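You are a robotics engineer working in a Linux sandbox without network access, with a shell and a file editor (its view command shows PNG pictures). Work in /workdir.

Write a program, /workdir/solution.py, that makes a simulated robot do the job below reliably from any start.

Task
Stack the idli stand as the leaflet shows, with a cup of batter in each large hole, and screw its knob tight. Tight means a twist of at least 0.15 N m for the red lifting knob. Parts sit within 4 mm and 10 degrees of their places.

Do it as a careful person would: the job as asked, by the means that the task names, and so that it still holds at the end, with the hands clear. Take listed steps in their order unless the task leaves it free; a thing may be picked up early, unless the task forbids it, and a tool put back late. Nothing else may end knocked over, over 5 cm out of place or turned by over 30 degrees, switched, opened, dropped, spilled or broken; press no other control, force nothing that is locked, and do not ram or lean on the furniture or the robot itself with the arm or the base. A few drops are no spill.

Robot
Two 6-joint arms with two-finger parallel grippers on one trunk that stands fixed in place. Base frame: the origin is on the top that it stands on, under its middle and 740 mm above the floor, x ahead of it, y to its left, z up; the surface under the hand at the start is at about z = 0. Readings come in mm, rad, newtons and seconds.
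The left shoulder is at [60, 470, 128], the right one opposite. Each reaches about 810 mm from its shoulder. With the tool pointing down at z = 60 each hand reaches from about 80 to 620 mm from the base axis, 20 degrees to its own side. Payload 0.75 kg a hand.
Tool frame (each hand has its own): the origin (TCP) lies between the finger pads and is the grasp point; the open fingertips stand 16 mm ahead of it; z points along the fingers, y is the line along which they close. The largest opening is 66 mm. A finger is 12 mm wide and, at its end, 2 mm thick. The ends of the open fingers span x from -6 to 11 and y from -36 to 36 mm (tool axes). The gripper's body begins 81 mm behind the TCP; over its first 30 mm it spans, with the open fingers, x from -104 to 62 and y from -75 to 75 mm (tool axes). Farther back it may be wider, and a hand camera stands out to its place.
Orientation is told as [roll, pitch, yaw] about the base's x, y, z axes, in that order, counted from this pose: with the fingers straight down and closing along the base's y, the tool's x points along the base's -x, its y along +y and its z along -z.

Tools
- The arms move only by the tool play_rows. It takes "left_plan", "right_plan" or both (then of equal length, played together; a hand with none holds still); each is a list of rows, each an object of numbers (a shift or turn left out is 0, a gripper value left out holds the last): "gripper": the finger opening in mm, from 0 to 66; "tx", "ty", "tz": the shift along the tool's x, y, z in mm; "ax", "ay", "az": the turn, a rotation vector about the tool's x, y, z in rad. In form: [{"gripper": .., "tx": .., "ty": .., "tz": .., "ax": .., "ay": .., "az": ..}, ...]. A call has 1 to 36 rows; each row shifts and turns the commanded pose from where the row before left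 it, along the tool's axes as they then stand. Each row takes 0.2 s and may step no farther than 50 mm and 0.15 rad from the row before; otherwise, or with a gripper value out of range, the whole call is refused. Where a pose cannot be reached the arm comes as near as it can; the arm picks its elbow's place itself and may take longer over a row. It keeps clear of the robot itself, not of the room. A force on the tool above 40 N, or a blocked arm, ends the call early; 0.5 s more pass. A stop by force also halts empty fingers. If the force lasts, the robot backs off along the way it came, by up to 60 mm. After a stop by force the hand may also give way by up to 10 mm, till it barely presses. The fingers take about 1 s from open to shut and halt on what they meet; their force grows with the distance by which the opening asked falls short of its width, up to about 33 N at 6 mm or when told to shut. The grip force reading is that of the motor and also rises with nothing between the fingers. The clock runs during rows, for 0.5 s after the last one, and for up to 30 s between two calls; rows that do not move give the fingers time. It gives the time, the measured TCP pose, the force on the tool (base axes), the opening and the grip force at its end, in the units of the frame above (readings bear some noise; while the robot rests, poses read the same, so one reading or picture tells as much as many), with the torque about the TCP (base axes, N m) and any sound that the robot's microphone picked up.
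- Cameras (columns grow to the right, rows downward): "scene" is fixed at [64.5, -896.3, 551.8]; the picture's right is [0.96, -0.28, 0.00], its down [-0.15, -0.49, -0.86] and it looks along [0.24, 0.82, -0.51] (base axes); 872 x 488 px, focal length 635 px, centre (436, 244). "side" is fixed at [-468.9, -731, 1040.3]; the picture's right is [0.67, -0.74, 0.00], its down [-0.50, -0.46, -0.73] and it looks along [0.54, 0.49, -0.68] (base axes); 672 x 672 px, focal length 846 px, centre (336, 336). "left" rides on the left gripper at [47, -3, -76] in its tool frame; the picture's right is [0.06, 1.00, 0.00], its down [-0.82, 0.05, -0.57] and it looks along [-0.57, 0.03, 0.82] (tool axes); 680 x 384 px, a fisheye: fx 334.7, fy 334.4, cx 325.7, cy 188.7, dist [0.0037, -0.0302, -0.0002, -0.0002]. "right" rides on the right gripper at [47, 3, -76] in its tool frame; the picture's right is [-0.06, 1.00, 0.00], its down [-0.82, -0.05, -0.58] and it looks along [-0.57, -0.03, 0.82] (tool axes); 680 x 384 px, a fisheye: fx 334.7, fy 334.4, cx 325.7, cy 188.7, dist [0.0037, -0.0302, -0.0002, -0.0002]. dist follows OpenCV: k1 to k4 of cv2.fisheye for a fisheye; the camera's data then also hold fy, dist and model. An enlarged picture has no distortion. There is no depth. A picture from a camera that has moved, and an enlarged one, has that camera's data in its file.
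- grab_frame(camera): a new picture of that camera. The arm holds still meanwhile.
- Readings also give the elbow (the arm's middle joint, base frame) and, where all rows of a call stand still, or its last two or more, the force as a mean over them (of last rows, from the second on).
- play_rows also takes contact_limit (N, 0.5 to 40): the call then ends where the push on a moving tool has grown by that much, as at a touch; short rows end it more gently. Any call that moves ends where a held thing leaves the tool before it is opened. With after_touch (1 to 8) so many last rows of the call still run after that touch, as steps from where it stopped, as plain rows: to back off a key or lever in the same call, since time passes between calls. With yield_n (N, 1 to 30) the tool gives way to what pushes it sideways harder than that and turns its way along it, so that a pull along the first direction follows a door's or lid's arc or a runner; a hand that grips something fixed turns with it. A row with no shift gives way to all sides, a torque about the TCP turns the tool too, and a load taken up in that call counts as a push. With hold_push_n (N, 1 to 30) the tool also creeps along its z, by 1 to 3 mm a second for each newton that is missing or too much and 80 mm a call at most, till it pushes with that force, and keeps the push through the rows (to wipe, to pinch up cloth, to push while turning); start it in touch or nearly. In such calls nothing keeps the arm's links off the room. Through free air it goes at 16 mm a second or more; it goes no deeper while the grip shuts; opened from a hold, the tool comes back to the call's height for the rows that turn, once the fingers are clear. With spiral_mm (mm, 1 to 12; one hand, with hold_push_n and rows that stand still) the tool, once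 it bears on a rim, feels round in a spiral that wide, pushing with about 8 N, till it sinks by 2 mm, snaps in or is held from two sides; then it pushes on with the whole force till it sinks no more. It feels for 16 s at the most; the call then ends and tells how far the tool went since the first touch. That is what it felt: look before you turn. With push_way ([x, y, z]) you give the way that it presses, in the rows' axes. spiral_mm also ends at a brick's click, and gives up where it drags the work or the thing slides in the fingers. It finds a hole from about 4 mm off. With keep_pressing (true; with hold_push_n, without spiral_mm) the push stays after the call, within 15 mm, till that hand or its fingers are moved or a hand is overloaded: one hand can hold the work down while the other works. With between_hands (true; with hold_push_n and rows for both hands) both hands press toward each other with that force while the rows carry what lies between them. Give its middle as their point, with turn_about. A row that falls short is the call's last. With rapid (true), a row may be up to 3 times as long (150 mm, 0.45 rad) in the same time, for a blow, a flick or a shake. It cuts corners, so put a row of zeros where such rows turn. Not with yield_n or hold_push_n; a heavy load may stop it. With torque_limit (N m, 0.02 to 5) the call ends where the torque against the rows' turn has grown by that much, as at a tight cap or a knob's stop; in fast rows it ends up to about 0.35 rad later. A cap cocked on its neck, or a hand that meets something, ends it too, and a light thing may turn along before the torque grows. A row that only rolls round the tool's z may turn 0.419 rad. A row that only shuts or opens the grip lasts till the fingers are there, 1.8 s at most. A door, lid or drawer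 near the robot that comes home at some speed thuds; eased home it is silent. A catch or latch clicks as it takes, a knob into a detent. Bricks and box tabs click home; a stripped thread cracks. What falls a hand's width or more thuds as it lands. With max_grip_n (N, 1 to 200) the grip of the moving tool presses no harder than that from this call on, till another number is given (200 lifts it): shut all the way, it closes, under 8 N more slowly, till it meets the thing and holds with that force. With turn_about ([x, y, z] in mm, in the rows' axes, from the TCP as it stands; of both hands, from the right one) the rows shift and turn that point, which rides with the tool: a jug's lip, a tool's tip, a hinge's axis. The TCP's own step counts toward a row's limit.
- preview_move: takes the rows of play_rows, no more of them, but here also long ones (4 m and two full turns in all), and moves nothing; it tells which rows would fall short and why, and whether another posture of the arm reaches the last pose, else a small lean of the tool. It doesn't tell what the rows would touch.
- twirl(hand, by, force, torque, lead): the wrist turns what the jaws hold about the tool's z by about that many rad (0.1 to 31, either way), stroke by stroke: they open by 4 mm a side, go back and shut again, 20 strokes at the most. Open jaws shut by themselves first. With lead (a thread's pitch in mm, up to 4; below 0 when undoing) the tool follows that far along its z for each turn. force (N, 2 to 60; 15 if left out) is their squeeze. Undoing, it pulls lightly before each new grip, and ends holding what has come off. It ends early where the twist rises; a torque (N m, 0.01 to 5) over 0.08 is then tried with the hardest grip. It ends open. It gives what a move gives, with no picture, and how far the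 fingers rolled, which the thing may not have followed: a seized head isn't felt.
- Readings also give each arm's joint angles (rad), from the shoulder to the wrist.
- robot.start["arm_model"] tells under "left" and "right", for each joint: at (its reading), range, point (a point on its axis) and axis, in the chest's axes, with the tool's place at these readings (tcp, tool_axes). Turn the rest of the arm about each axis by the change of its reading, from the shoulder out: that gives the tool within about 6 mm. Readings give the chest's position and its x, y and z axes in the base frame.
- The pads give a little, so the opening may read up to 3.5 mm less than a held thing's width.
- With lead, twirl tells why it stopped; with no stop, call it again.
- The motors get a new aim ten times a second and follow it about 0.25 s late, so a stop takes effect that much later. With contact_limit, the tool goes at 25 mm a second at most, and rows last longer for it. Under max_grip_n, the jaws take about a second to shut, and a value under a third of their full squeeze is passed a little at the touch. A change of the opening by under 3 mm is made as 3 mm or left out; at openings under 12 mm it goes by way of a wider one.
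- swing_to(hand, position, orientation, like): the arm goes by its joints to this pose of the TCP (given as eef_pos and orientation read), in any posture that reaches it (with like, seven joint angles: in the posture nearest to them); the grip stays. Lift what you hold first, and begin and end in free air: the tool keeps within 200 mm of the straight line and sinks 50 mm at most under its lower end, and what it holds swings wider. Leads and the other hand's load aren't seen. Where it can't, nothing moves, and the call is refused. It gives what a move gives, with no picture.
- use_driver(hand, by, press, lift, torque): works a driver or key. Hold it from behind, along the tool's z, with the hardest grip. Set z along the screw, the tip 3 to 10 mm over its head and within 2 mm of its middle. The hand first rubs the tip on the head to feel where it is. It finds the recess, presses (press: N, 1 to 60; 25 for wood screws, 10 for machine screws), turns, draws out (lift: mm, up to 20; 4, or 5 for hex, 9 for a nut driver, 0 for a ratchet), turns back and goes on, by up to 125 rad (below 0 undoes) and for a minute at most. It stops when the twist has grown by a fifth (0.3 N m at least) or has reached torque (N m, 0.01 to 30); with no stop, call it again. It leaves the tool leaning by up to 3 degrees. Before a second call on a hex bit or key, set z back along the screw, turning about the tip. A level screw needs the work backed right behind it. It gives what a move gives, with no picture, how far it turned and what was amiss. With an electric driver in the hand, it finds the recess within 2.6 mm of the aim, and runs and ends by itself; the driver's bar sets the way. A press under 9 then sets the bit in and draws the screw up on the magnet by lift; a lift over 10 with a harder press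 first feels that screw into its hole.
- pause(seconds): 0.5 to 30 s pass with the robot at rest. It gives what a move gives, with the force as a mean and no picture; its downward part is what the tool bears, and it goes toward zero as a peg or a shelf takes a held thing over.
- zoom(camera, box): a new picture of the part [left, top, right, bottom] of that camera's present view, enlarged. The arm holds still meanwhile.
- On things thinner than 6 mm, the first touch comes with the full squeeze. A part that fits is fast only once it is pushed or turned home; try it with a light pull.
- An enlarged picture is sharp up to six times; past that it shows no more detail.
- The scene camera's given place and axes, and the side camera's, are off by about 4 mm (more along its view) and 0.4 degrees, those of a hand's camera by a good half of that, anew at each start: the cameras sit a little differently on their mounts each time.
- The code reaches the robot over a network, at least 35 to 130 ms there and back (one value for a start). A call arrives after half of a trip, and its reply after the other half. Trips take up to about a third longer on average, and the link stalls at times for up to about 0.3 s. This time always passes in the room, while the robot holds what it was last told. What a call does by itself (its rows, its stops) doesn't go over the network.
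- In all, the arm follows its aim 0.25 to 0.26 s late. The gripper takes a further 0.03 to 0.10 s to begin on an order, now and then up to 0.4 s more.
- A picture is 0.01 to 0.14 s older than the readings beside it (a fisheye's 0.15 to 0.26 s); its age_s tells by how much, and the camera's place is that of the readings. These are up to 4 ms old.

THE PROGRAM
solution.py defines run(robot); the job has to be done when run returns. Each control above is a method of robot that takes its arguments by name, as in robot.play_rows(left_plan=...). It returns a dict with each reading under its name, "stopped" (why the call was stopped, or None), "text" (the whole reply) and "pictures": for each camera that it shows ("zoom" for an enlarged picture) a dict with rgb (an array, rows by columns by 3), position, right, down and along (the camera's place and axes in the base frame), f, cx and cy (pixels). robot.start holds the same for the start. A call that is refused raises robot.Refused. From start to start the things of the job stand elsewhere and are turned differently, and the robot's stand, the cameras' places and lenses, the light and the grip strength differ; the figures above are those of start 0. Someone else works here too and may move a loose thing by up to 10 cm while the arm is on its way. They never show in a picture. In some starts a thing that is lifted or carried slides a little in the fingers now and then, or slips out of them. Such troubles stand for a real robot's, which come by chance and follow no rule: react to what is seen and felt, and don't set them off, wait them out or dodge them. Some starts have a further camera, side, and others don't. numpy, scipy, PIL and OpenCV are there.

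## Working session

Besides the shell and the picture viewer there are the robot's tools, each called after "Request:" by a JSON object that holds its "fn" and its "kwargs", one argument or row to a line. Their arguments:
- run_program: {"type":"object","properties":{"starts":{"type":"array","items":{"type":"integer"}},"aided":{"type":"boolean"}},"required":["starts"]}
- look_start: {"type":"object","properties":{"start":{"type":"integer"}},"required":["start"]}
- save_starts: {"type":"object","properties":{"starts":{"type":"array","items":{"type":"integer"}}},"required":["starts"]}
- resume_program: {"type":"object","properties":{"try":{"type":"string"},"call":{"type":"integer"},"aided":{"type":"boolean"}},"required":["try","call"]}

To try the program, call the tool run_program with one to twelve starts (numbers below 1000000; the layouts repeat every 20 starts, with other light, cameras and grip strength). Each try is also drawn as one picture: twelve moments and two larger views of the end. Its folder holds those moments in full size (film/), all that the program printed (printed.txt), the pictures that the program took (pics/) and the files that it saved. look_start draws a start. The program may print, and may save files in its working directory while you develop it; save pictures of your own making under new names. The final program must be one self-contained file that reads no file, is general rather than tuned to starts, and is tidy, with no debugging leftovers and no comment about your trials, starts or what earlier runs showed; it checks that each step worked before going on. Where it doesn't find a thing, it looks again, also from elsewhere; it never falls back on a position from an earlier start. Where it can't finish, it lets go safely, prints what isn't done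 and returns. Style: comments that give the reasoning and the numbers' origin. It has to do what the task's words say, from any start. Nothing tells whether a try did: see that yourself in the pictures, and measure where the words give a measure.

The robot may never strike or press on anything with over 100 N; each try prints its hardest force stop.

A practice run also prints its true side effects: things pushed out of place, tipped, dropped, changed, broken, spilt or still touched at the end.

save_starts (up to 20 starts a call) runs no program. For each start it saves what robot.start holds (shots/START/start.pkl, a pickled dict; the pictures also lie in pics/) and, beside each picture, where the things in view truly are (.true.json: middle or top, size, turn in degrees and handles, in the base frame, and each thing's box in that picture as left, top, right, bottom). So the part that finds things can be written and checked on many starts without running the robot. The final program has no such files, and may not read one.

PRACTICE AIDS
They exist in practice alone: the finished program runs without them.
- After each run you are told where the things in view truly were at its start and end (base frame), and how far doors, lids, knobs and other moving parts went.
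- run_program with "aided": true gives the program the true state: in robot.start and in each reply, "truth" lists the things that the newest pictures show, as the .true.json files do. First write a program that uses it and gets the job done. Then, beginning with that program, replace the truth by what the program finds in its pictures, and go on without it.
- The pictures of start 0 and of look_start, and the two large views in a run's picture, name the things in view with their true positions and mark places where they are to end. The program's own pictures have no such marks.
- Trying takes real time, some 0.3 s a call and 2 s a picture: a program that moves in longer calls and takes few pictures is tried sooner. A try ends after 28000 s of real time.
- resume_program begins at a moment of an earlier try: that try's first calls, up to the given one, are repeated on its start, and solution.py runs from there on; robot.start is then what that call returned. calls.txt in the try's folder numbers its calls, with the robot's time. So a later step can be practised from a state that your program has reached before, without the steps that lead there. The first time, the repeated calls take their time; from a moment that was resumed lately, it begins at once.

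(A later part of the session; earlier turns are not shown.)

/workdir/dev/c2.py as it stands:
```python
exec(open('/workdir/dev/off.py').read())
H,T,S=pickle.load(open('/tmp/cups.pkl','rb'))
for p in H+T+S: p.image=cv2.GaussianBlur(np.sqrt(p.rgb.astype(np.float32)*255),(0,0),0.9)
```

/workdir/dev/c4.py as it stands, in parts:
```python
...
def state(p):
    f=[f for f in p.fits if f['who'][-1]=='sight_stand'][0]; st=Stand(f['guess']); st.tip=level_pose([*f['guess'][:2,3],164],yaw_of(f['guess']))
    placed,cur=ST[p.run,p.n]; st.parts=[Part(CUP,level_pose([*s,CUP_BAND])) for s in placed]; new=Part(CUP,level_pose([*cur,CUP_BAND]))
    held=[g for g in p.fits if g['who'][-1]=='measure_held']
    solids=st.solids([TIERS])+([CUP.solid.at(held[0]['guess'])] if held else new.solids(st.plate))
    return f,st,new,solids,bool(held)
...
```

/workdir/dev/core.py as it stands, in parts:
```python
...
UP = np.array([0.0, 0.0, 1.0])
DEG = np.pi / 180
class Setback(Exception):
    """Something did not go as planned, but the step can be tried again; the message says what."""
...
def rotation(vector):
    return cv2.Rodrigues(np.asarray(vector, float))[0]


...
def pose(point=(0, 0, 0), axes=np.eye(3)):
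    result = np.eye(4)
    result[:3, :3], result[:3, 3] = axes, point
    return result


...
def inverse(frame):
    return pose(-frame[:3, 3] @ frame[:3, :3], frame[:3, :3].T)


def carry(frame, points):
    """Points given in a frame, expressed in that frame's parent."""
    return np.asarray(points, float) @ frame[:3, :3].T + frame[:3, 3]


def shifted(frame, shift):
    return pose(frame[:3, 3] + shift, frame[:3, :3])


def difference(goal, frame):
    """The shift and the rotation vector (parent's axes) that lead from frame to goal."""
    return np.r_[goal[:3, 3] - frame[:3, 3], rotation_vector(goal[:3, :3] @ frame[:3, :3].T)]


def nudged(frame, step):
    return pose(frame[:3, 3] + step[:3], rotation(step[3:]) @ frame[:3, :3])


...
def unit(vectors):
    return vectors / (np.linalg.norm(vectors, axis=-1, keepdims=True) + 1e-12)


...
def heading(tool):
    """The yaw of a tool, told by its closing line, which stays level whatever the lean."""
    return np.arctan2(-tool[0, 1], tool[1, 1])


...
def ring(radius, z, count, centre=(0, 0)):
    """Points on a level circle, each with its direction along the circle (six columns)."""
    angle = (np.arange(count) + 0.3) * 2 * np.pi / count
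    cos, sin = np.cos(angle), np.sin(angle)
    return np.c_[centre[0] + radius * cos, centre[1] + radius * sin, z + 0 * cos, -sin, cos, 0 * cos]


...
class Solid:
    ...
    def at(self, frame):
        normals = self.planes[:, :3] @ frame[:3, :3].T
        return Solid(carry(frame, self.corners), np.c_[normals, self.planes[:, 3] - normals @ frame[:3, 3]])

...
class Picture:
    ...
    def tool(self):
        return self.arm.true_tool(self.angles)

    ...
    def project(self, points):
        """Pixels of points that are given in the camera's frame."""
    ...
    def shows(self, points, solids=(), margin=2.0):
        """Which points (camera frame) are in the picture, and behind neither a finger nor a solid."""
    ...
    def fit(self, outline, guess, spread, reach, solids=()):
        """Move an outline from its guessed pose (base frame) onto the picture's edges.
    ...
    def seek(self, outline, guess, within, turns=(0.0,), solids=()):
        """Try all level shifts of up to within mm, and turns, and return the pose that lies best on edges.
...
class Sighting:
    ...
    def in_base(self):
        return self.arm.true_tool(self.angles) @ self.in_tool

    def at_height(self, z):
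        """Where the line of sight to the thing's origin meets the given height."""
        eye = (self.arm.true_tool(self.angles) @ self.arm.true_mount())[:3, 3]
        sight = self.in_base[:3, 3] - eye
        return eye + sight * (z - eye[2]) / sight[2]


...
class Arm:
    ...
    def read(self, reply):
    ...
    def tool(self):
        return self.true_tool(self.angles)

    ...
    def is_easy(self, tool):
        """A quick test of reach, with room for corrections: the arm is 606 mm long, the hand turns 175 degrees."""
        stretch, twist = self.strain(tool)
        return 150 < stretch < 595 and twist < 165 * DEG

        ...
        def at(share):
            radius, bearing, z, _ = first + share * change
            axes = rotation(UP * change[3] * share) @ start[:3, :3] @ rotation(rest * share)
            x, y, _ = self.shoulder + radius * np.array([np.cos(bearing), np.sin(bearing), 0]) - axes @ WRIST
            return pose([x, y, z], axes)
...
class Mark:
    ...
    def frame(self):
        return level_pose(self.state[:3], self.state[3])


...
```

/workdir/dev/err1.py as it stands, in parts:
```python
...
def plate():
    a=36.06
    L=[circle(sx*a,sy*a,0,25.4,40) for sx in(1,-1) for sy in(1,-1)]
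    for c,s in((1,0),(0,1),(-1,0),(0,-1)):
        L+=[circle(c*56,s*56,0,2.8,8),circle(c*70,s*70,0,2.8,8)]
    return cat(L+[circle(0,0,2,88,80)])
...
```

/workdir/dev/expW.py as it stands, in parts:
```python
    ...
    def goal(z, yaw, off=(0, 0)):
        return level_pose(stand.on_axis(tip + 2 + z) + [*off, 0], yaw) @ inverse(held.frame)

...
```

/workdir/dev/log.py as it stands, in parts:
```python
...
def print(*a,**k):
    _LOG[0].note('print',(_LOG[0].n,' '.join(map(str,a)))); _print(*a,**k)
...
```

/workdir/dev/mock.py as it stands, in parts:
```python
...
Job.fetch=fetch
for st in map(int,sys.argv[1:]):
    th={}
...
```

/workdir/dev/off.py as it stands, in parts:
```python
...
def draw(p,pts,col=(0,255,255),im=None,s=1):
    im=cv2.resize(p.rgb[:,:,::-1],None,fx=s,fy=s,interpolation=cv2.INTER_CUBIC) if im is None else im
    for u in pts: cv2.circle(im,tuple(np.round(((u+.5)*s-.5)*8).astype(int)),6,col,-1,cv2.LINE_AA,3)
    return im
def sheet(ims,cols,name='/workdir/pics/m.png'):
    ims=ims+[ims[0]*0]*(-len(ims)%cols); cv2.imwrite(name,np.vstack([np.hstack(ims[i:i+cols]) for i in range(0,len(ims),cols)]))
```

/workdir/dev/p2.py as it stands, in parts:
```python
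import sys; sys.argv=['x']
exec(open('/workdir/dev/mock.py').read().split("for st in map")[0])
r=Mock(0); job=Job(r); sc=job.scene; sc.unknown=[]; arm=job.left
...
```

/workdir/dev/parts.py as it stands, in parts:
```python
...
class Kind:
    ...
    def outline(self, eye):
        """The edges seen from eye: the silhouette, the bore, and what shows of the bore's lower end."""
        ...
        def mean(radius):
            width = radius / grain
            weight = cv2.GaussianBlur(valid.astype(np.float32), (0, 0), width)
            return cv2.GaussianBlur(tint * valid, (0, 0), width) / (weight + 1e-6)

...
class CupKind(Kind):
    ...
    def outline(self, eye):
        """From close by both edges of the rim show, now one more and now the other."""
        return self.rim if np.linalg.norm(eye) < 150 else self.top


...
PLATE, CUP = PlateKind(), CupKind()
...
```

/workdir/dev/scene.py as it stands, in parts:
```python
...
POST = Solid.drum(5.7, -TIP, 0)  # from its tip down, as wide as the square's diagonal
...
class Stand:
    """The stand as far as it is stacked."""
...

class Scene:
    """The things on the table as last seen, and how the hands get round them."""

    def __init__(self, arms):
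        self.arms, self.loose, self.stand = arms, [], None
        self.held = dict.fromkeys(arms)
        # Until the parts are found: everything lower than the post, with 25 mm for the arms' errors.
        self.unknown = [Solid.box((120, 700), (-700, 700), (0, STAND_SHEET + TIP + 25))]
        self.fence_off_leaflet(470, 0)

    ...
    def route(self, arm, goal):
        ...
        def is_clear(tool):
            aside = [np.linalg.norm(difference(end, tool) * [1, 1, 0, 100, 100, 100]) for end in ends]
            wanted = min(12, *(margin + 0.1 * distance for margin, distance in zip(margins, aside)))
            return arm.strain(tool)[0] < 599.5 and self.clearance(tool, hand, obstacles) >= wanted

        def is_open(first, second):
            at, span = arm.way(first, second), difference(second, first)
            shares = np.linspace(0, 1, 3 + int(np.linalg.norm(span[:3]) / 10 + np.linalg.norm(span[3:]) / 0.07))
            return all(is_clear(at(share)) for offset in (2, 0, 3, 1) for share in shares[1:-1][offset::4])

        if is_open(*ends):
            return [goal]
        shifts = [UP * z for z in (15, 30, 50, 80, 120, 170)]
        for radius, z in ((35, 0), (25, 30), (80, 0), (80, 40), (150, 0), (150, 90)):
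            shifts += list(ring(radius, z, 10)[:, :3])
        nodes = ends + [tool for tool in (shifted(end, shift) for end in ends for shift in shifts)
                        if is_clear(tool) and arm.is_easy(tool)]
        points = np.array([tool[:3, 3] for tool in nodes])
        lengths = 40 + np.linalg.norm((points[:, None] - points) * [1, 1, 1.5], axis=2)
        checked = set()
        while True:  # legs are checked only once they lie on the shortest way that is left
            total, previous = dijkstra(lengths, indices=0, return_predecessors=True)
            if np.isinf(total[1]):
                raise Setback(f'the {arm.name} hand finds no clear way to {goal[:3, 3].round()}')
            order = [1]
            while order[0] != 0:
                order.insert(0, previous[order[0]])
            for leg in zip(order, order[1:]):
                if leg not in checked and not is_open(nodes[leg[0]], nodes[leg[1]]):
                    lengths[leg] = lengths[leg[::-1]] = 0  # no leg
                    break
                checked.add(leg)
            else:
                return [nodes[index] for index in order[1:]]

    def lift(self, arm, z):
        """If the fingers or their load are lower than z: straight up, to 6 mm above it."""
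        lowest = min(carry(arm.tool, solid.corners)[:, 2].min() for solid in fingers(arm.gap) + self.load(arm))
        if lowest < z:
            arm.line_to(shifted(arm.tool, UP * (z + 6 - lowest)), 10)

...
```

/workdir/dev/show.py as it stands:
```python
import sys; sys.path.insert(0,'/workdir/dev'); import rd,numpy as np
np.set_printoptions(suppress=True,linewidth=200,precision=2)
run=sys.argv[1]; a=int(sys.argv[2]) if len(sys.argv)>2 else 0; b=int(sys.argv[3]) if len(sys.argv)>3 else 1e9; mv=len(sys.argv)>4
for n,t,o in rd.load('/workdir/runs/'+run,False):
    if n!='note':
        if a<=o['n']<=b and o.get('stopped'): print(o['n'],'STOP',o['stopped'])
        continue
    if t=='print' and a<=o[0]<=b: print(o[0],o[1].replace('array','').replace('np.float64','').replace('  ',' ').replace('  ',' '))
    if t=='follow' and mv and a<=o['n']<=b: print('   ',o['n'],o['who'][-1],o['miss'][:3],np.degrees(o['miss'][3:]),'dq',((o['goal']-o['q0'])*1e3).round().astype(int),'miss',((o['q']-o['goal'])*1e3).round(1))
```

```bash
cd /workdir && python3 - <<'E'
s=open('dev/scene.py').read()
a=s.index("        if is_open(*ends):\n            return [goal]")
b=s.index("    def lift(self, arm, z):")
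new='''        if is_open(*ends):
            return [goal]
        # Plain lifts, with or without a turn, mostly do; else ever more poses are drawn at random.
        steps = [np.r_[UP * z, UP * turn * DEG] for z in (15, 30, 50, 80, 120, 170) for turn in (0, 30, -30)]
        for radius, z in ((35, 0), (25, 30), (80, 0), (80, 40), (150, 0), (150, 90)):
            steps += [np.r_[shift, 0, 0, 0] for shift in ring(radius, z, 10)[:, :3]]
        nodes, verdicts = list(ends), {}
        for _ in range(3):
            nodes += [tool for tool in (nudged(end, step) for end in ends for step in steps)
                      if is_clear(tool) and arm.is_easy(tool)]
            order = shortest_way(nodes, is_open, verdicts)
            if order:
                return [nodes[index] for index in order]
            steps = self.chance.normal([0, 0, 70, 0, 0, 0], [45, 45, 45, 0, 0, 0.5], (100, 6))
        raise Setback(f'the {arm.name} hand finds no clear way to {goal[:3, 3].round()}')

'''
s=s[:a]+new+s[b:]
s=s.replace('''class Scene:
''','''def shortest_way(poses, is_open, verdicts):
    """Which poses lead best from the first to the second, if any do.

    A leg is checked only once it lies on the shortest way that is left; verdicts keeps the results.
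    """
    places = np.array([[*tool[:2, 3], 1.5 * tool[2, 3], *(60 * tool[:2, 1])] for tool in poses])
    lengths = 40 + np.linalg.norm(places[:, None] - places, axis=2)  # each stop costs as much as 40 mm
    for leg, verdict in verdicts.items():
        lengths[leg] *= verdict  # a length of 0 means no leg
    for _ in range(1500):
        total, previous = dijkstra(lengths, indices=0, return_predecessors=True)
        if np.isinf(total[1]):
            break
        order = [1]
        while order[0] != 0:
            order.insert(0, previous[order[0]])
        for leg in zip(order, order[1:]):
            if leg not in verdicts:
                verdicts[leg] = verdicts[leg[::-1]] = is_open(poses[leg[0]], poses[leg[1]])
            if not verdicts[leg]:
                lengths[leg] = lengths[leg[::-1]] = 0
                break
        else:
            return order[1:]
    return None


class Scene:
''')
s=s.replace("        self.held = dict.fromkeys(arms)\n","        self.held = dict.fromkeys(arms)\n        self.chance = np.random.default_rng(0)\n")
open('dev/scene.py','w').write(s)
m=open('dev/mock.py').read()
if 'SLOW' not in m:
    m=m.replace("for st in map(int,sys.argv[1:]):","""_route=Scene.route
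def route(s,arm,goal):
    t=time.time(); r=_route(s,arm,goal); t=time.time()-t
    if t>2: print('SLOW',arm.name,round(t,1),len(r),arm.tool[:3,3].round(),goal[:3,3].round(),[(T[:3,3].round().tolist(),round(heading(T)/DEG)) for T in r] if V else '')
    return r
Scene.route=route
for st in map(int,sys.argv[1:]):""")
    open('dev/mock.py','w').write(m)
E
(timeout 550 python3 dev/mock.py 14 > /tmp/mockA.txt 2>&1 & timeout 550 python3 dev/mock.py 19 > /tmp/mockB.txt 2>&1; wait); cat /tmp/mockA.txt /tmp/mockB.txt | grep -v -E "^(over|stroke|THREAD)" | uniq -c | cut -c1-220
```

```text
      1 == start 14 stand grip -7.000000000000007 20.0
      1 CUP [ 36.1 -36.1] -18.0 12.0
      1 CUP [-36.1 -36.1] -29.000000000000004 -167.99999999999997
      1 SLOW left 4.9 3 [361. 126.  84.] [188. -49.  81.] [([188.0, -49.0, 251.0], 162), ([188.0, -49.0, 161.0], -168), ([188.0, -49.0, 81.0], -168)]
      1 CUP [36.1 36.1] -29.000000000000004 66.0
      1 CUP [-36.1  36.1] -24.000000000000004 144.0
      1 CUP [ 36.1 -36.1] -29.000000000000004 12.0
      1 CUP [-36.1 -36.1] -29.000000000000004 -167.99999999999997
      1 SLOW left 7.3 3 [256. 309.  85.] [187. -49. 125.] [([187.0, -49.0, 245.0], 162), ([187.0, -49.0, 155.0], -168), ([187.0, -49.0, 125.0], -168)]
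      1 CUP [36.1 36.1] -29.000000000000004 66.0
      1 CUP [-36.1  36.1] -29.000000000000004 144.0
      1 CUP [ 36.1 -36.1] -29.000000000000004 150.0
      1 CUP [-36.1 -36.1] -18.0 48.00000000000001
      1 CUP [36.1 36.1] -29.000000000000004 66.0
      1 CUP [-36.1  36.1] -29.000000000000004 144.0
      1 twists 0.09 [0.  0.3 0.3] 2.4125649039669894 [0, 0, 0]
      1 Done: the stand is stacked and its knob is tight.
      1    calls 401 pics 91 clock 1102 cpu 39
      1 == start 19 stand grip 90.0 29.999999999999996
      1 CUP [-36.1 -36.1] -23.99999999999999 -138.00000000000003
      1 SLOW left 7.1 4 [238. 215.  84.] [173. -19.  81.] [([156.0, 96.0, 136.0], -134), ([135.0, 51.0, 121.0], -133), ([151.0, -8.0, 111.0], -133), ([173.0, -19.0, 81.0], -133)]
      1 CUP [ 36.1 -36.1] -29.000000000000004 6.000000000000001
      1 CUP [-36.1  36.1] -29.000000000000004 138.0
      1 CUP [36.1 36.1] -29.000000000000004 59.99999999999999
      1 CUP [-36.1 -36.1] -29.000000000000004 -149.99999999999997
      1 SLOW left 3.6 4 [438. 245.  84.] [172. -18. 125.] [([404.0, 238.0, 84.0], 72), ([320.0, 10.0, 125.0], -150), ([184.0, -40.0, 155.0], -150), ([172.0, -18.0, 125.0], -150)]
      1 CUP [ 36.1 -36.1] -29.000000000000004 12.0
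      1 CUP [-36.1  36.1] -29.000000000000004 138.0
      1 CUP [36.1 36.1] -29.000000000000004 59.99999999999999
      1 CUP [-36.1 -36.1] -28.999999999999996 54.0
      1 CUP [ 36.1 -36.1] -29.000000000000004 18.0
      1 CUP [-36.1  36.1] -29.000000000000004 138.0
      1 CUP [36.1 36.1] -29.000000000000004 59.99999999999999
      1 twists 0.09 [0.  0.3 0.3] 2.4130373707695116 [0, 0, 0]
      1 Done: the stand is stacked and its knob is tight.
      1    calls 397 pics 91 clock 1085 cpu 37
```

```bash
cd /workdir && python3 dev/show.py 015_start4 | grep -n -E "CUP|Setback|down|seated|stand|held" | sed -n '22,75p' | cut -c1-130 | cut -d: -f2-
```

```text
159 down [-0.845 -0.956 0.816]
163 stand ((0.73), (0.19), ([0.492, 0.252, 0.007]))
163 seated ((0.69), (0.69), ([ 0.3, -1.2, -1.3, -0. , -0. , -0. ]), np.True_)
163 CUP [36.06 36.06] -24.0 156.0
220 Setback at cup 4 of tier 1: the cup was no longer where it had been seen
222 CUP [36.06 36.06] -24.0 156.0
279 Setback at cup 4 of tier 1: the cup was no longer where it had been seen
281 CUP [36.06 36.06] -24.0 156.0
292 held 0 57.0 ((0.51), (0.39), ([-0.7, -0.5, 0.5, -0. , 0. , 0. ]))
292 held 4 57.0 ((0.46), (0.34), ([-0.2, -0.5, 0. , 0. , -0. , -0. ]))
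292 held 8 57.0 ((0.43), (0.33), ([ 1.2, -0.8, -3. , 0. , 0. , -0. ]))
292 stand ((0.75), (0.14), ([ 1.061, -0.05 , 0.009]))
295 down [-1.344 0.278 3.019]
299 stand ((0.75), (0.13), ([-0.109, -0.775, -0.021]))
299 seated ((0.82), (0.82), ([-0.4, -0.6, -0.8, 0. , 0. , -0. ]), np.True_)
311 held 0 18.6 ((0.8), (0.59), ([-0.2, -1. , -1.9, 0.2, 0.3, -0. ]))
323 stand ((0.65), (0.4), ([-0.73 , 0.375, 0.016]))
323 seated ((0.68), (0.4), ([ 0.3, 1.5, -1.6, 1.7, 1.2, -0. ]), np.True_)
336 held 0 18.2 ((0.89), (0.32), ([-0.9, -1.2, -0.1, -0.7, -0.7, -0. ]))
348 seated ((0.81), (0.66), ([-0. , 1.6, -0.7, -0.8, -0.1, -0.1]), True)
350 CUP [-36.06 -36.06] -29.0 18.0
360 held 0 57.3 ((0.74), (0.57), ([-0. , -1. , -1.4, -0. , 0. , -0. ]))
360 stand ((0.83), (0.29), ([-0.128, -0.044, 0.001]))
362 down [-0.013 0.216 1.599]
366 stand ((0.52), (0.21), ([-1.395, 0.036, 0.028]))
366 seated ((0.54), (0.54), ([ 1.4, -0.6, -0.4, -0. , -0. , 0. ]), np.True_)
369 stand ((0.76), (0.29), ([-2.361, 0.461, 0.047]))
369 seated ((0.56), (0.56), ([ 0.8, -0.9, -1. , 0. , -0. , -0. ]), np.True_)
371 stand ((0.67), (0.32), ([ 0.418, 0.648, -0.053]))
371 seated ((0.67), (0.67), ([ 3.3, -0.4, -4.4, -0. , 0. , -0. ]), np.True_)
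374 stand ((0.78), (0.49), ([ 1.488, -1.16 , 0.015]))
374 seated ((0.9), (0.9), ([ 1.3, -0.2, -6.5, 0. , -0. , -0. ]), np.True_)
429 Setback at cup 1 of tier 2: the cup is not in its place
431 CUP [-36.06 -36.06] -29.0 18.0
442 held 0 56.3 ((0.88), (0.68), ([ 0. , -1.5, -1.7, 0. , 0. , -0. ]))
442 stand ((0.58), (0.17), ([-0.997, 0.26 , -0. ]))
444 down [ 2.064 -2.52 13.725]
444 Setback at cup 1 of tier 2: the cup does not go into its hole
447 CUP [-36.06 -36.06] -29.0 18.0
449 held 0 56.3 ((0.71), (0.55), ([ 0.3, 0.6, 1.9, -0. , 0. , 0. ]))
449 stand ((0.51), (0.15), ([-0.156, -0.211, -0.01 ]))
452 stand ((0.57), (0.5), ([ 0.034, -0.936, 0.004]))
455 held 0 56.3 ((0.75), (0.58), ([ 0.1, 0. , 0. , -0. , 0. , -0. ]))
455 stand ((0.54), (0.17), ([-0.326, 0.966, -0.006]))
457 down [-0.331 -2.99 14.925]
457 Setback at cup 1 of tier 2: the cup does not go into its hole
460 CUP [-36.06 -36.06] -29.0 18.0
462 held 0 56.3 ((0.72), (0.55), ([ 0.1, 0.1, 0.7, -0. , 0. , -0. ]))
462 stand ((0.55), (0.16), ([-0.366, 0.751, -0.007]))
465 stand ((0.6), (0.53), ([ 0.737, 0.463, -0.006]))
468 held 0 56.3 ((0.7), (0.54), ([ 0., -0., -0., -0., 0., 0.]))
468 stand ((0.49), (0.14), ([-1.114, 0.541, -0.001]))
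470 down [ 0.848 -3.291 11.567]
470 Setback at cup 1 of tier 2: the cup does not go into its hole
```

```bash
cd /workdir && ls -la /tmp/cups.pkl && cat > dev/c5.py <<'E'
exec(open('/workdir/dev/c4.py').read().split("if __name__")[0])
def tilted(frame,load,amount):
    if frame[2,3]<30 or np.linalg.norm(load)<1: return frame
    return frame@pose((0,0,0),rotation(np.cross(UP,unit(load))*amount*DEG))
res={}
for p in sorted(S,key=lambda p:(p.run,p.n)):
    f,st,new,solids,held=state(p)
    load=sum([q.point*[1,1,0] for q in st.parts+[new]],np.zeros(3))
    allp=Stand(st.plate); allp.tip=st.tip; allp.parts=st.parts+[new]
    cup=None
    for name,amount,sg,withnew in (('level',0,.002,0),('pred',3.2,.002,0),('pred.008',3.2,.008,0),('pred.02',3.2,.02,0),('free',0,.04,0)):
        if st.plate[2,3]<30: sg=.002
        g=tilted(st.plate,load,amount)
        s=p.fit(st.outline,g,[4,4,.3,sg,sg,.05],4,solids)
        if not s: continue
        B=shifted(s.in_base,s.at_height(g[2,3])-s.in_base[:3,3]); guess=B@new.frame
        post=[POST.at(st.tip)]
        c=p.fit(CUP.outline,p.seek(CUP.outline,guess,5,solids=post),CUP.close_spread,.8,post)
        if c is None: continue
        d=c.at_height(guess[2,3])-guess[:3,3]
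        res.setdefault(name,[]).append((p.run,p.n,st.plate[2,3],s.match,c.match,d[0],d[1],c.in_base[2,3]-guess[2,3],np.linalg.norm(load)))
for k,v in res.items():
    v=np.array(v); u=v[v[:,2]>30]; r=np.hypot(u[:,5],u[:,6])
    print(k,len(u),'match',np.percentile(u[:,3],[0,10,50]),'cup',np.percentile(u[:,4],[0,10,50]),'lat',np.percentile(r,[50,80,90,100]),'dz',np.percentile(u[:,7],[0,10,50,90,100]))
v=np.array(res['pred.008']); u=v[v[:,2]<30]; print('base lat',np.percentile(np.hypot(u[:,5],u[:,6]),[50,80,90,100]),'dz',np.percentile(u[:,7],[0,10,50,90,100]))
print(v[(np.hypot(v[:,5],v[:,6])>1.8)|(abs(v[:,7])>2.5)|(v[:,4]<.55)|(v[:,3]<.6)])
E
python3 dev/c5.py
```

```text
-rw-r--r-- 1 agent agent 167181509 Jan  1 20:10 /tmp/cups.pkl
level 51 match [0.41 0.53 0.66] cup [0.45 0.56 0.79] lat [1.3  2.15 2.95 4.32] dz [-6.47 -2.98 -0.24  0.59  1.23]
pred 51 match [0.57 0.62 0.78] cup [0.62 0.7  0.82] lat [0.98 1.68 1.92 5.86] dz [-4.67 -1.77  0.14  1.26  1.92]
pred.008 51 match [0.52 0.65 0.8 ] cup [0.52 0.69 0.81] lat [0.82 1.58 1.87 6.44] dz [-4.12 -1.89  0.12  1.28  1.83]
pred.02 51 match [0.53 0.67 0.82] cup [0.65 0.69 0.81] lat [0.78 1.43 1.76 5.35] dz [-4.47 -1.89 -0.22  1.74  2.06]
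free 51 match [0.57 0.67 0.79] cup [0.52 0.67 0.8 ] lat [0.92 1.54 1.85 5.65] dz [-4.62 -2.45 -0.57  1.59  2.47]
base lat [0.53 1.17 1.35 1.65] dz [-0.64 -0.3   0.09  0.87  1.4 ]
[[  1.   453.   112.     0.85   0.79  -0.37   0.42  -2.86  51.  ]
 [  4.   369.    68.     0.9    0.77   1.92  -1.55  -0.32  51.  ]
 [  4.   374.    68.     0.85   0.88   1.49   0.    -3.56  51.  ]
 [ 13.   189.    24.     0.56   0.78  -1.58   0.49  -0.3    0.  ]
 [ 13.   336.    68.     0.67   0.82  -1.06   2.37   0.14  51.  ]
 [ 13.   431.   112.     0.92   0.77  -1.77   0.04  -2.69  51.  ]
 [ 13.   453.   112.     0.65   0.81   4.44  -4.66  -1.1   72.12]
 [ 13.   455.   112.     0.82   1.     1.04  -0.74  -4.12  72.12]
 [ 13.   515.   112.     0.52   0.73   2.91  -3.03   1.63   0.  ]
 [ 14.   332.    68.     0.73   0.52  -2.83  -0.71   1.15   0.  ]
 [ 14.   444.   112.     0.6    0.61   0.05   0.26   0.68  51.  ]
 [ 19.   481.   112.     0.78   0.9    1.35  -1.3   -1.06  51.  ]]
```

```bash
cd /workdir && cat > dev/c6.py <<'E'
exec(open('/workdir/dev/c5.py').read().split("res={}")[0])
ims=[]
for p in sorted(S,key=lambda p:(p.run,p.n)):
    if (p.run,p.n) not in ((13,453),(13,455),(13,515),(14,332),(13,336),(14,444)): continue
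    f,st,new,solids,held=state(p)
    load=sum([q.point*[1,1,0] for q in st.parts+[new]],np.zeros(3))
    g=tilted(st.plate,load,3.2); s=p.fit(st.outline,g,[4,4,.3,.015,.015,.05],4,solids)
    B=shifted(s.in_base,s.at_height(g[2,3])-s.in_base[:3,3]); guess=B@new.frame; post=[POST.at(st.tip)]
    c=p.fit(CUP.outline,p.seek(CUP.outline,guess,5,solids=post),CUP.close_spread,.8,post)
    X=carry(s.frame,st.outline(inverse(s.frame)[:3,3])[:,:3]); X=X[p.shows(X,solids)]
    im=draw(p,p.project(X)); draw(p,p.project(carry(c.frame,CUP.rim[:48,:3])),(255,0,255),im)
    ims.append(cv2.putText(im,f'{p.run} {p.n} {(c.in_base-guess)[:3,3].round(1)} {difference(B,g)[[0,1,5]].round(2)}',(4,16),0,.5,(0,255,255)))
sheet(ims,2)
E
python3 dev/c6.py
```

```text
(no output)
```

View /workdir/pics/m.png

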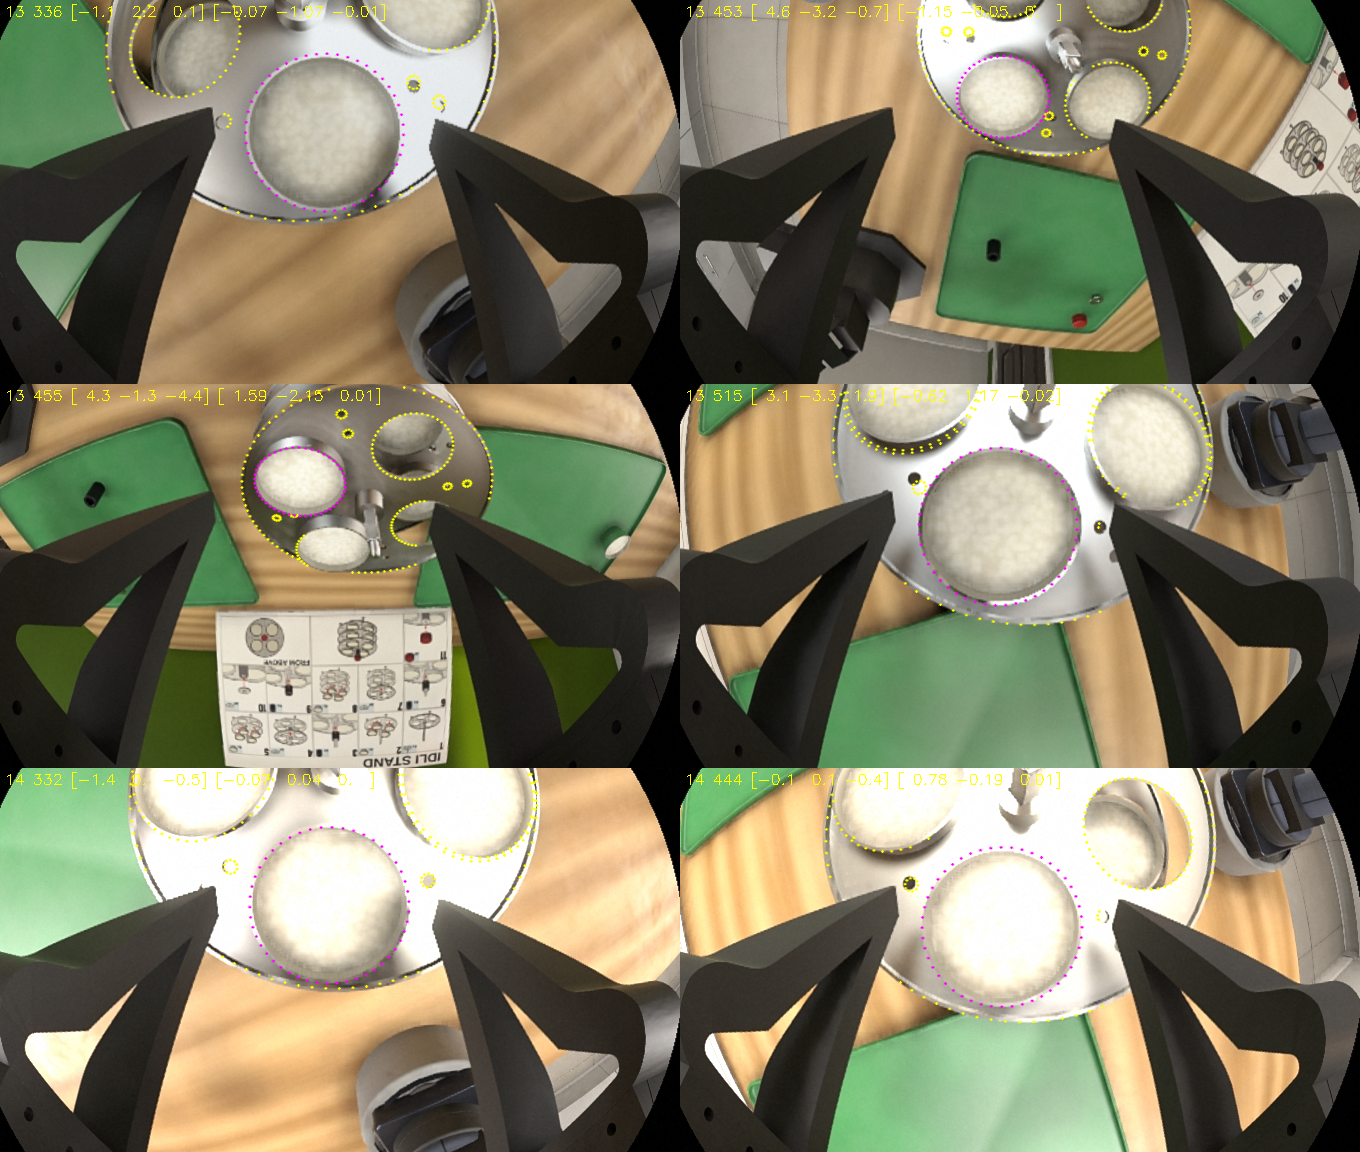

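```bash
cd /workdir && cat > dev/c7.py <<'E'
exec(open('/workdir/dev/c5.py').read().split("res={}")[0])
res={}; HM={}
def fitstand(p,st,g,solids,name):
    sg=.015 if g[2,3]>30 else .002
    if name=='wide': return p.fit(st.outline,g,[4,4,.3,sg,sg,.05],4,solids)
    g=p.seek(st.outline,g,4,np.arange(-7,7.1,1)*DEG,solids)
    return p.fit(st.outline,g,[2,2,.3,sg,sg,.03],{'seek1':1,'seek2':2}[name],solids)
for p in sorted(S+H,key=lambda p:(p.run,p.n)):
    f,st,new,solids,held=state(p)
    load=sum([q.point*[1,1,0] for q in st.parts+[new]*(not held)],np.zeros(3))
    for name in ('wide','seek1','seek2'):
        t=time.time(); g=tilted(st.plate,load,3.2); s=fitstand(p,st,g,solids,name); t=time.time()-t
        if not s: continue
        B=shifted(s.in_base,s.at_height(g[2,3])-s.in_base[:3,3]); guess=B@new.frame
        if held:
            HM.setdefault(name,[]).append((p.run,p.n,s.match,*(guess[:3,3]),*difference(B,g)[[0,1,5]],t)); continue
        post=[POST.at(st.tip)]
        c=p.fit(CUP.outline,p.seek(CUP.outline,guess,5,solids=post),CUP.close_spread,.8,post)
        if c is None: continue
        d=c.at_height(guess[2,3])-guess[:3,3]
        res.setdefault(name,[]).append((p.run,p.n,st.plate[2,3],s.match,c.match,d[0],d[1],c.in_base[2,3]-guess[2,3],np.linalg.norm(load)))
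for k,v in res.items():
    v=np.array(v); u=v; r=np.hypot(u[:,5],u[:,6]); h=np.array(HM[k])
    print(k,len(u),'match',np.percentile(u[:,3],[0,10,50]),'lat',np.percentile(r,[50,80,90,95]),'dz',np.percentile(u[:,7],[0,10,50,90,100]),'| held match',np.percentile(h[:,2],[0,10,50]),'moved',np.percentile(np.hypot(h[:,6],h[:,7]),[50,90,100]),'t',h[:,-1].mean().round(2))
    print(v[(r>2)][:,[0,1,3,4,5,6,7]])
a,b=np.array(HM['wide']),np.array(HM['seek2']); d=np.linalg.norm(a[:,3:5]-b[:,3:5],axis=1); print(np.percentile(d,[50,90,100])); print(np.c_[a[:,:3],b[:,2],d][d>1])
E
python3 dev/c7.py
```

```text
wide 73 match [0.53 0.66 0.79] lat [0.74 1.37 1.64 2.11] dz [-4.44 -1.5   0.06  1.5   1.95] | held match [0.51 0.65 0.77] moved [0.78 1.44 3.41] t 0.02
[[  4.   369.     0.88   0.79   2.08  -1.4   -0.43]
 [ 13.   336.     0.62   0.82  -1.11   2.21   0.07]
 [ 13.   453.     0.63   0.83   4.48  -2.89  -0.74]
 [ 13.   515.     0.55   0.75   3.1   -3.38   1.95]]
seek1 73 match [0.56 0.67 0.78] lat [0.77 1.42 1.81 1.92] dz [-4.45 -1.49  0.13  1.39  1.8 ] | held match [0.58 0.66 0.78] moved [0.88 1.91 3.86] t 0.09
[[  4.   369.     0.89   0.77   2.13  -1.37  -0.31]
 [ 13.   457.     0.75   0.86   2.59   1.27  -0.44]]
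seek2 73 match [0.54 0.67 0.78] lat [0.77 1.35 1.68 1.86] dz [-4.45 -1.81  0.11  1.43  1.89] | held match [0.62 0.67 0.78] moved [0.87 1.92 3.43] t 0.1
[[  4.   369.     0.87   0.79   2.11  -1.41  -0.4 ]]
[0.07 2.01 3.62]
[[  1.   195.     0.56   0.73   2.07]
 [  4.   455.     0.72   0.69   1.09]
 [  4.   462.     0.71   0.65   3.38]
 [  4.   475.     0.62   0.63   3.62]
 [  4.   481.     0.72   0.68   3.51]
 [  4.   490.     0.62   0.76   2.  ]
 [  4.   504.     0.69   0.62   1.76]
 [ 13.   145.     0.72   0.73   1.28]
 [ 13.   183.     0.51   0.62   3.55]
 [ 13.   319.     0.75   0.89   1.38]
 [ 13.   328.     0.86   0.86   2.1 ]
 [ 14.   437.     0.87   0.82   2.03]
 [ 19.   584.     0.73   0.75   1.01]]
```

```bash
cd /workdir && cat > dev/c8.py <<'E'
exec(open('/workdir/dev/c7.py').read().split("for p in sorted(S+H")[0])
ims=[]
for p in sorted(S+H,key=lambda p:(p.run,p.n)):
    if (p.run,p.n) not in ((13,453),(13,455),(1,195),(13,183),(13,328),(14,437)): continue
    f,st,new,solids,held=state(p)
    load=sum([q.point*[1,1,0] for q in st.parts+[new]*(not held)],np.zeros(3)); im=draw(p,[],s=2); tx=f'{p.run} {p.n}'
    for name,col in (('wide',(0,200,255)),('seek2',(255,0,255))):
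        g=tilted(st.plate,load,3.2); s=fitstand(p,st,g,solids,name)
        X=carry(s.frame,st.outline(inverse(s.frame)[:3,3])[:,:3]); X=X[p.shows(X,solids)]
        draw(p,p.project(X),col,im,2); tx+=f' {(difference(s.in_base,g)*[1,1,1,57,57,57])[[0,1,3,4,5]].round(1)}'
    ims.append(cv2.putText(im[:480,240:1080].copy(),tx,(4,470),0,.6,(255,255,0),2))
sheet(ims,2)
E
python3 dev/c8.py
```

```text
(no output)
```

View /workdir/pics/m.png

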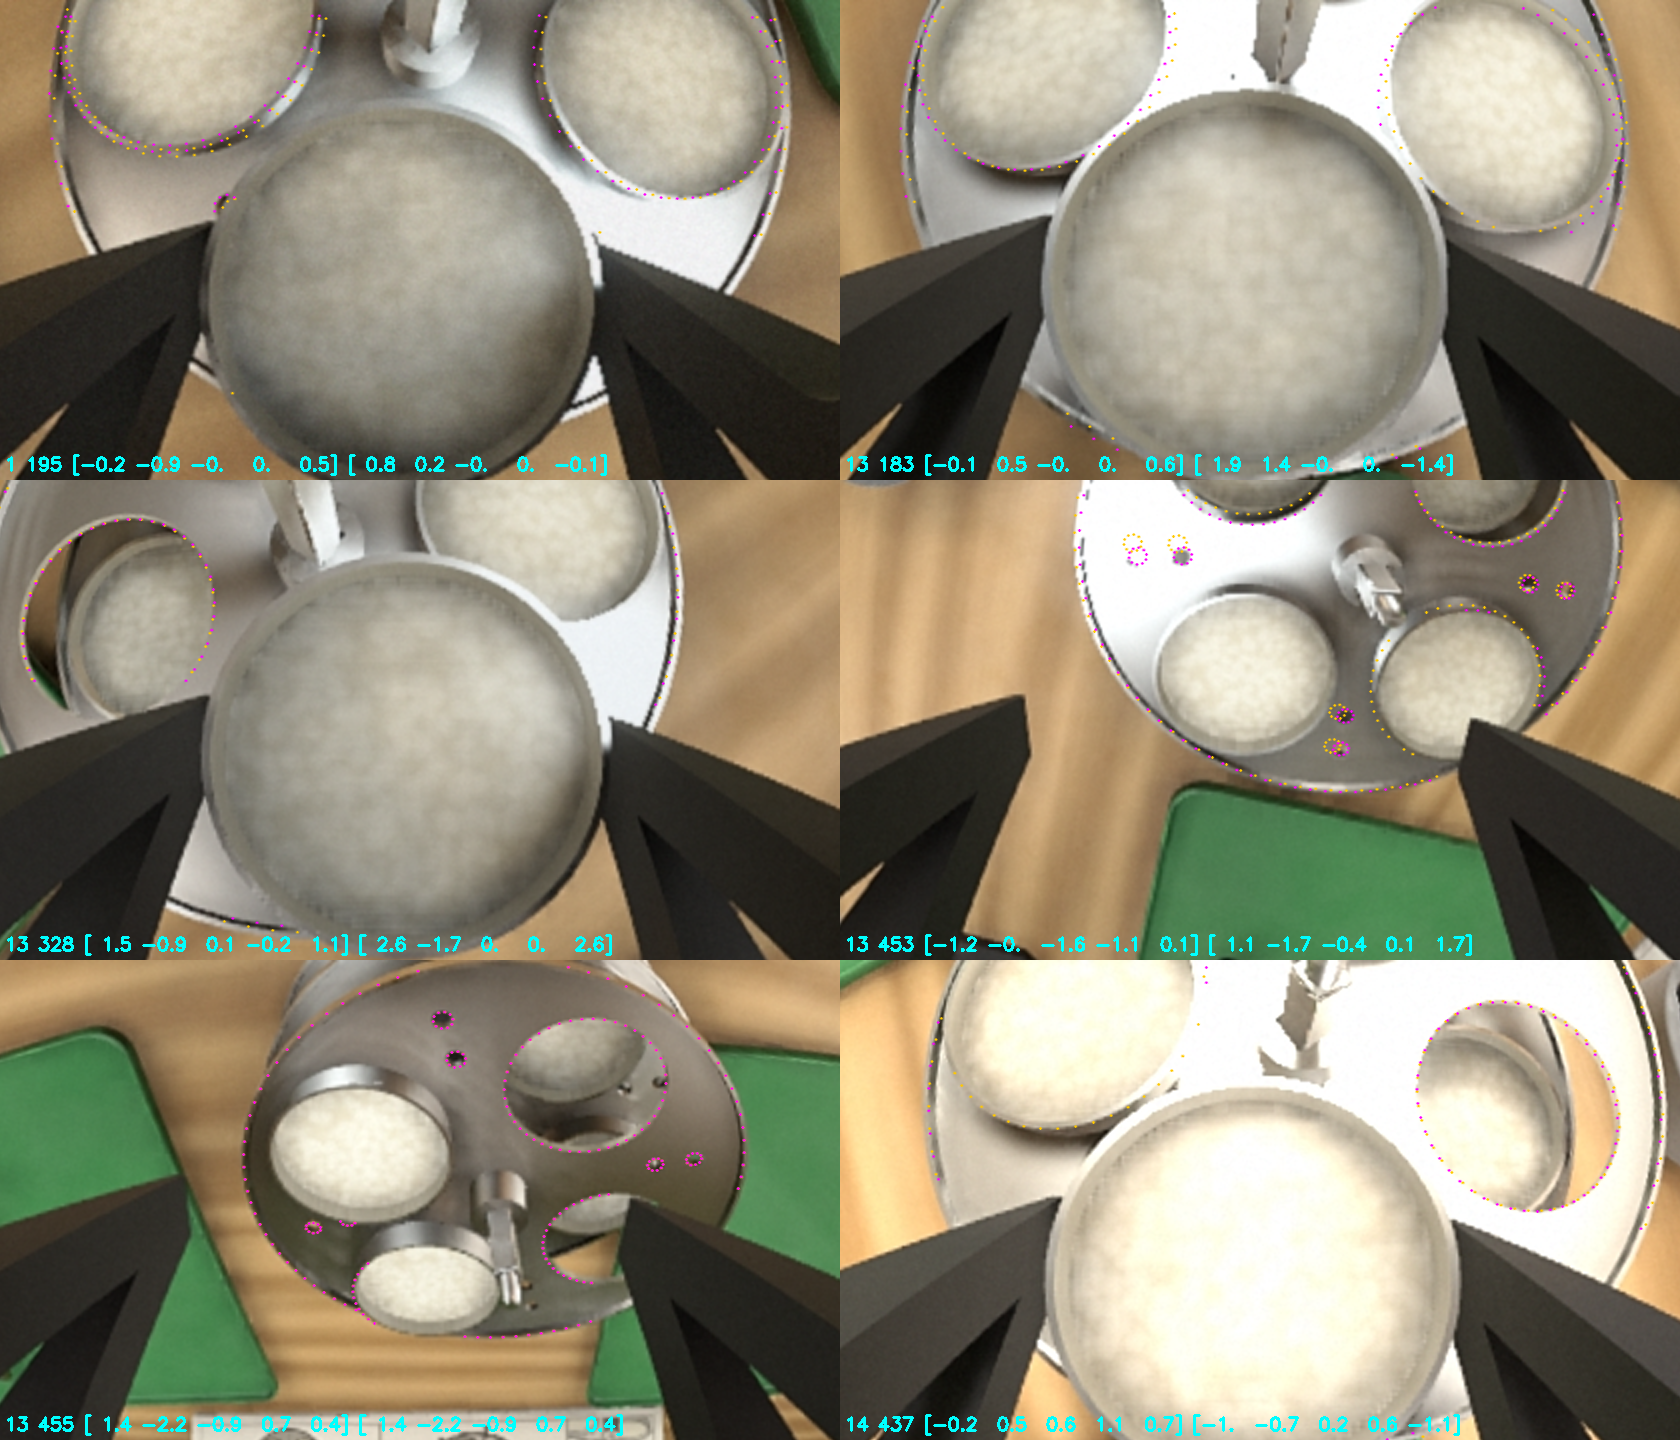

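```bash
cd /workdir && for s in 1 2 13 14 19; do echo == $s; python3 dev/show.py 015_start$s | grep -E " down " | awk '{gsub(/[\[\]]/," "); printf "%s:(%.1f,%.1f,%.1f) ", $1,$3,$4,$5} END {print ""}'; python3 dev/show.py 015_start$s | grep -E "Setback" | cut -c1-110 | uniq -f1 -c; done
```

```text
== 1
122:(-0.1,-0.8,2.0) 141:(0.8,-0.1,1.1) 162:(1.9,0.2,1.9) 197:(1.2,0.1,4.3) 263:(-0.4,-0.6,1.6) 283:(0.0,0.9,-0.8) 300:(0.5,-0.3,0.7) 318:(0.9,-0.2,1.6) 445:(1.0,0.2,2.2) 469:(0.6,-0.1,2.2) 487:(0.5,0.1,1.5) 800:(0.8,-0.3,0.2) 
      1 173 Setback at cup 4 of tier 1: stopped in row 9 (left hand): the held thing left the tool; the commanded pose
      1 182 Setback at cup 4 of tier 1: the cup is not in its place
      1 429 Setback at cup 1 of tier 3: the cup was no longer where it had been seen
      5 548 Setback at cup 4 of tier 3: the cup was no longer where it had been seen
      1 868 Setback at setting the knob on: the knob does not go onto the stud
== 2
124:(0.1,-0.6,0.9) 143:(0.6,-1.5,4.3) 
      8 149 Setback at cup 3 of tier 1: a move of the left hand was refused: row 1 steps farther than a row can; nothi
      8 163 Setback at withdrawing: a move of the left hand was refused: row 1 steps farther than a row can; nothing m
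== 13
127:(0.9,0.7,0.0) 149:(0.2,-0.7,2.6) 167:(1.2,-0.8,1.1) 185:(0.1,-0.2,2.3) 255:(1.6,3.1,-1.5) 281:(0.8,3.5,-3.0) 303:(0.0,0.0,3.0) 323:(1.3,-14.9,16.9) 332:(0.3,0.2,1.4) 358:(1.5,-1.2,0.3) 422:(1.2,-0.9,-0.3) 447:(1.3,-1.3,1.8) 473:(0.7,-1.4,1.8) 485:(0.0,0.0,4.0) 511:(2.2,-1.2,3.8) 556:(0.0,0.0,0.0) 569:(0.0,0.0,0.0) 
      1 295 Setback at cup 3 of tier 2: the cup was no longer where it had been seen
      1 303 Setback at cup 3 of tier 2: the fingers do not get down to the cup
      1 323 Setback at cup 3 of tier 2: the cup does not go into its hole
      1 485 Setback at cup 4 of tier 3: the fingers do not get down to the cup
      1 494 Setback at cup 4 of tier 3: the cup was no longer where it had been seen
      2 556 Setback at the washer: the washer does not slide down the post
      1 578 Setback at the washer: stopped in row 10 (right hand): the held thing left the tool; the commanded pose is
      1 618 Setback at the washer: the washer is not in its place
      4 676 Setback at the washer: the washer was no longer where it had been seen
== 14
124:(2.6,-0.8,3.5) 144:(0.4,-0.4,3.0) 164:(0.3,-0.1,2.4) 181:(-0.4,-0.8,2.4) 256:(-0.1,-0.0,1.3) 289:(-0.2,-0.4,2.0) 309:(-0.0,-0.3,1.6) 328:(-0.4,-0.4,0.9) 398:(0.3,-0.8,1.2) 420:(1.2,-1.4,4.7) 440:(-0.4,-0.4,0.8) 482:(0.2,-1.1,1.1) 527:(0.0,0.0,0.0) 
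      1 196 Setback at spacer 1: the spacer was no longer where it had been seen
      1 527 Setback at the washer: the washer does not slide down the post
      1 562 Setback at setting the knob on: the knob does not go onto the stud
== 19
125:(-0.5,-0.3,0.5) 143:(0.3,-1.2,4.2) 162:(-0.7,-1.1,0.2) 206:(-0.7,-1.8,2.6) 248:(0.0,0.0,0.0) 280:(-0.1,-0.4,4.4) 297:(-1.4,-1.2,1.6) 314:(0.4,-0.5,0.7) 333:(-0.5,-0.6,1.3) 354:(0.0,0.0,2.0) 385:(0.0,0.0,0.0) 475:(-1.5,-0.5,2.3) 498:(-0.3,-1.3,1.9) 519:(-0.8,-1.3,0.6) 586:(0.7,-0.5,2.2) 633:(0.0,0.0,0.0) 644:(0.0,0.0,0.0) 
      1 191 Setback at cup 4 of tier 1: the cup was no longer where it had been seen
      1 248 Setback at the plate of tier 2: the plate does not slide down the post
      1 354 Setback at spacer 2: the spacer does not slide down the post
      1 385 Setback at the plate of tier 3: the plate does not slide down the post
      1 460 Setback at cup 1 of tier 3: the cup was no longer where it had been seen
      2 633 Setback at the washer: the washer does not slide down the post
      1 681 Setback at setting the knob on: the knob does not go onto the stud
      1 761 Setback at setting the knob on: the knob is not in its place
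```

```bash
cd /workdir && ls runs/015_start13 | head -20; ls runs | grep -v _start | head; cat dev/c3.py >/dev/null; python3 dev/show.py 015_start13 303 362 | grep -E "held|down|seated|stand|Setback|CUP" | cut -c1-120
```

```text
calls.txt
film
film.png
log.pkl
pics
printed.txt
solution.py
303 Setback at cup 3 of tier 2: the fingers do not get down to the cup
305 CUP [-36.06 36.06] -24.0 138.0
319 held 0 56.7 ((0.58), (0.44), ([-0.2, -2.1, 2.7, -0. , 0. , -0. ]))
319 held 4 56.7 ((0.84), (0.64), ([ 0.1, -2.8, 0.2, -0. , -0. , 0. ]))
319 stand ((0.8), (0.15), ([-0.341, 0.217, 0.006]))
323 down [ 1.326 -14.946 16.925]
323 Setback at cup 3 of tier 2: the cup does not go into its hole
326 CUP [-36.06 36.06] -24.0 138.0
328 held 0 56.7 ((0.78), (0.59), ([ 0., 0., 0., 0., -0., 0.]))
328 stand ((0.71), (0.12), ([ 0.565, -0.164, -0.013]))
332 down [0.252 0.237 1.432]
336 stand ((0.66), (0.17), ([-0.384, -0.228, -0.032]))
336 seated ((0.82), (0.82), ([-1.4, 0.3, -0.6, 0. , 0. , -0. ]), np.True_)
336 CUP [36.06 36.06] -29.0 60.0
348 held 0 56.9 ((0.84), (0.66), ([-0.3, -0.6, 0.1, 0. , 0. , 0. ]))
348 stand ((0.54), (0.11), ([ 0.163, -0.04 , 0.007]))
351 stand ((0.78), (0.48), ([ 0.886, -0.076, 0.016]))
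354 held 0 56.9 ((0.87), (0.68), ([ 0., 0., -0., 0., -0., 0.]))
354 stand ((0.61), (0.13), ([-0.169, 1.587, -0.028]))
358 down [ 1.544 -1.249 0.275]
362 stand ((0.63), (0.16), ([-0.297, -0.679, -0.013]))
362 seated ((0.8), (0.8), ([ 0.1, 0.3, -0.6, 0. , -0. , -0. ]), np.True_)
```

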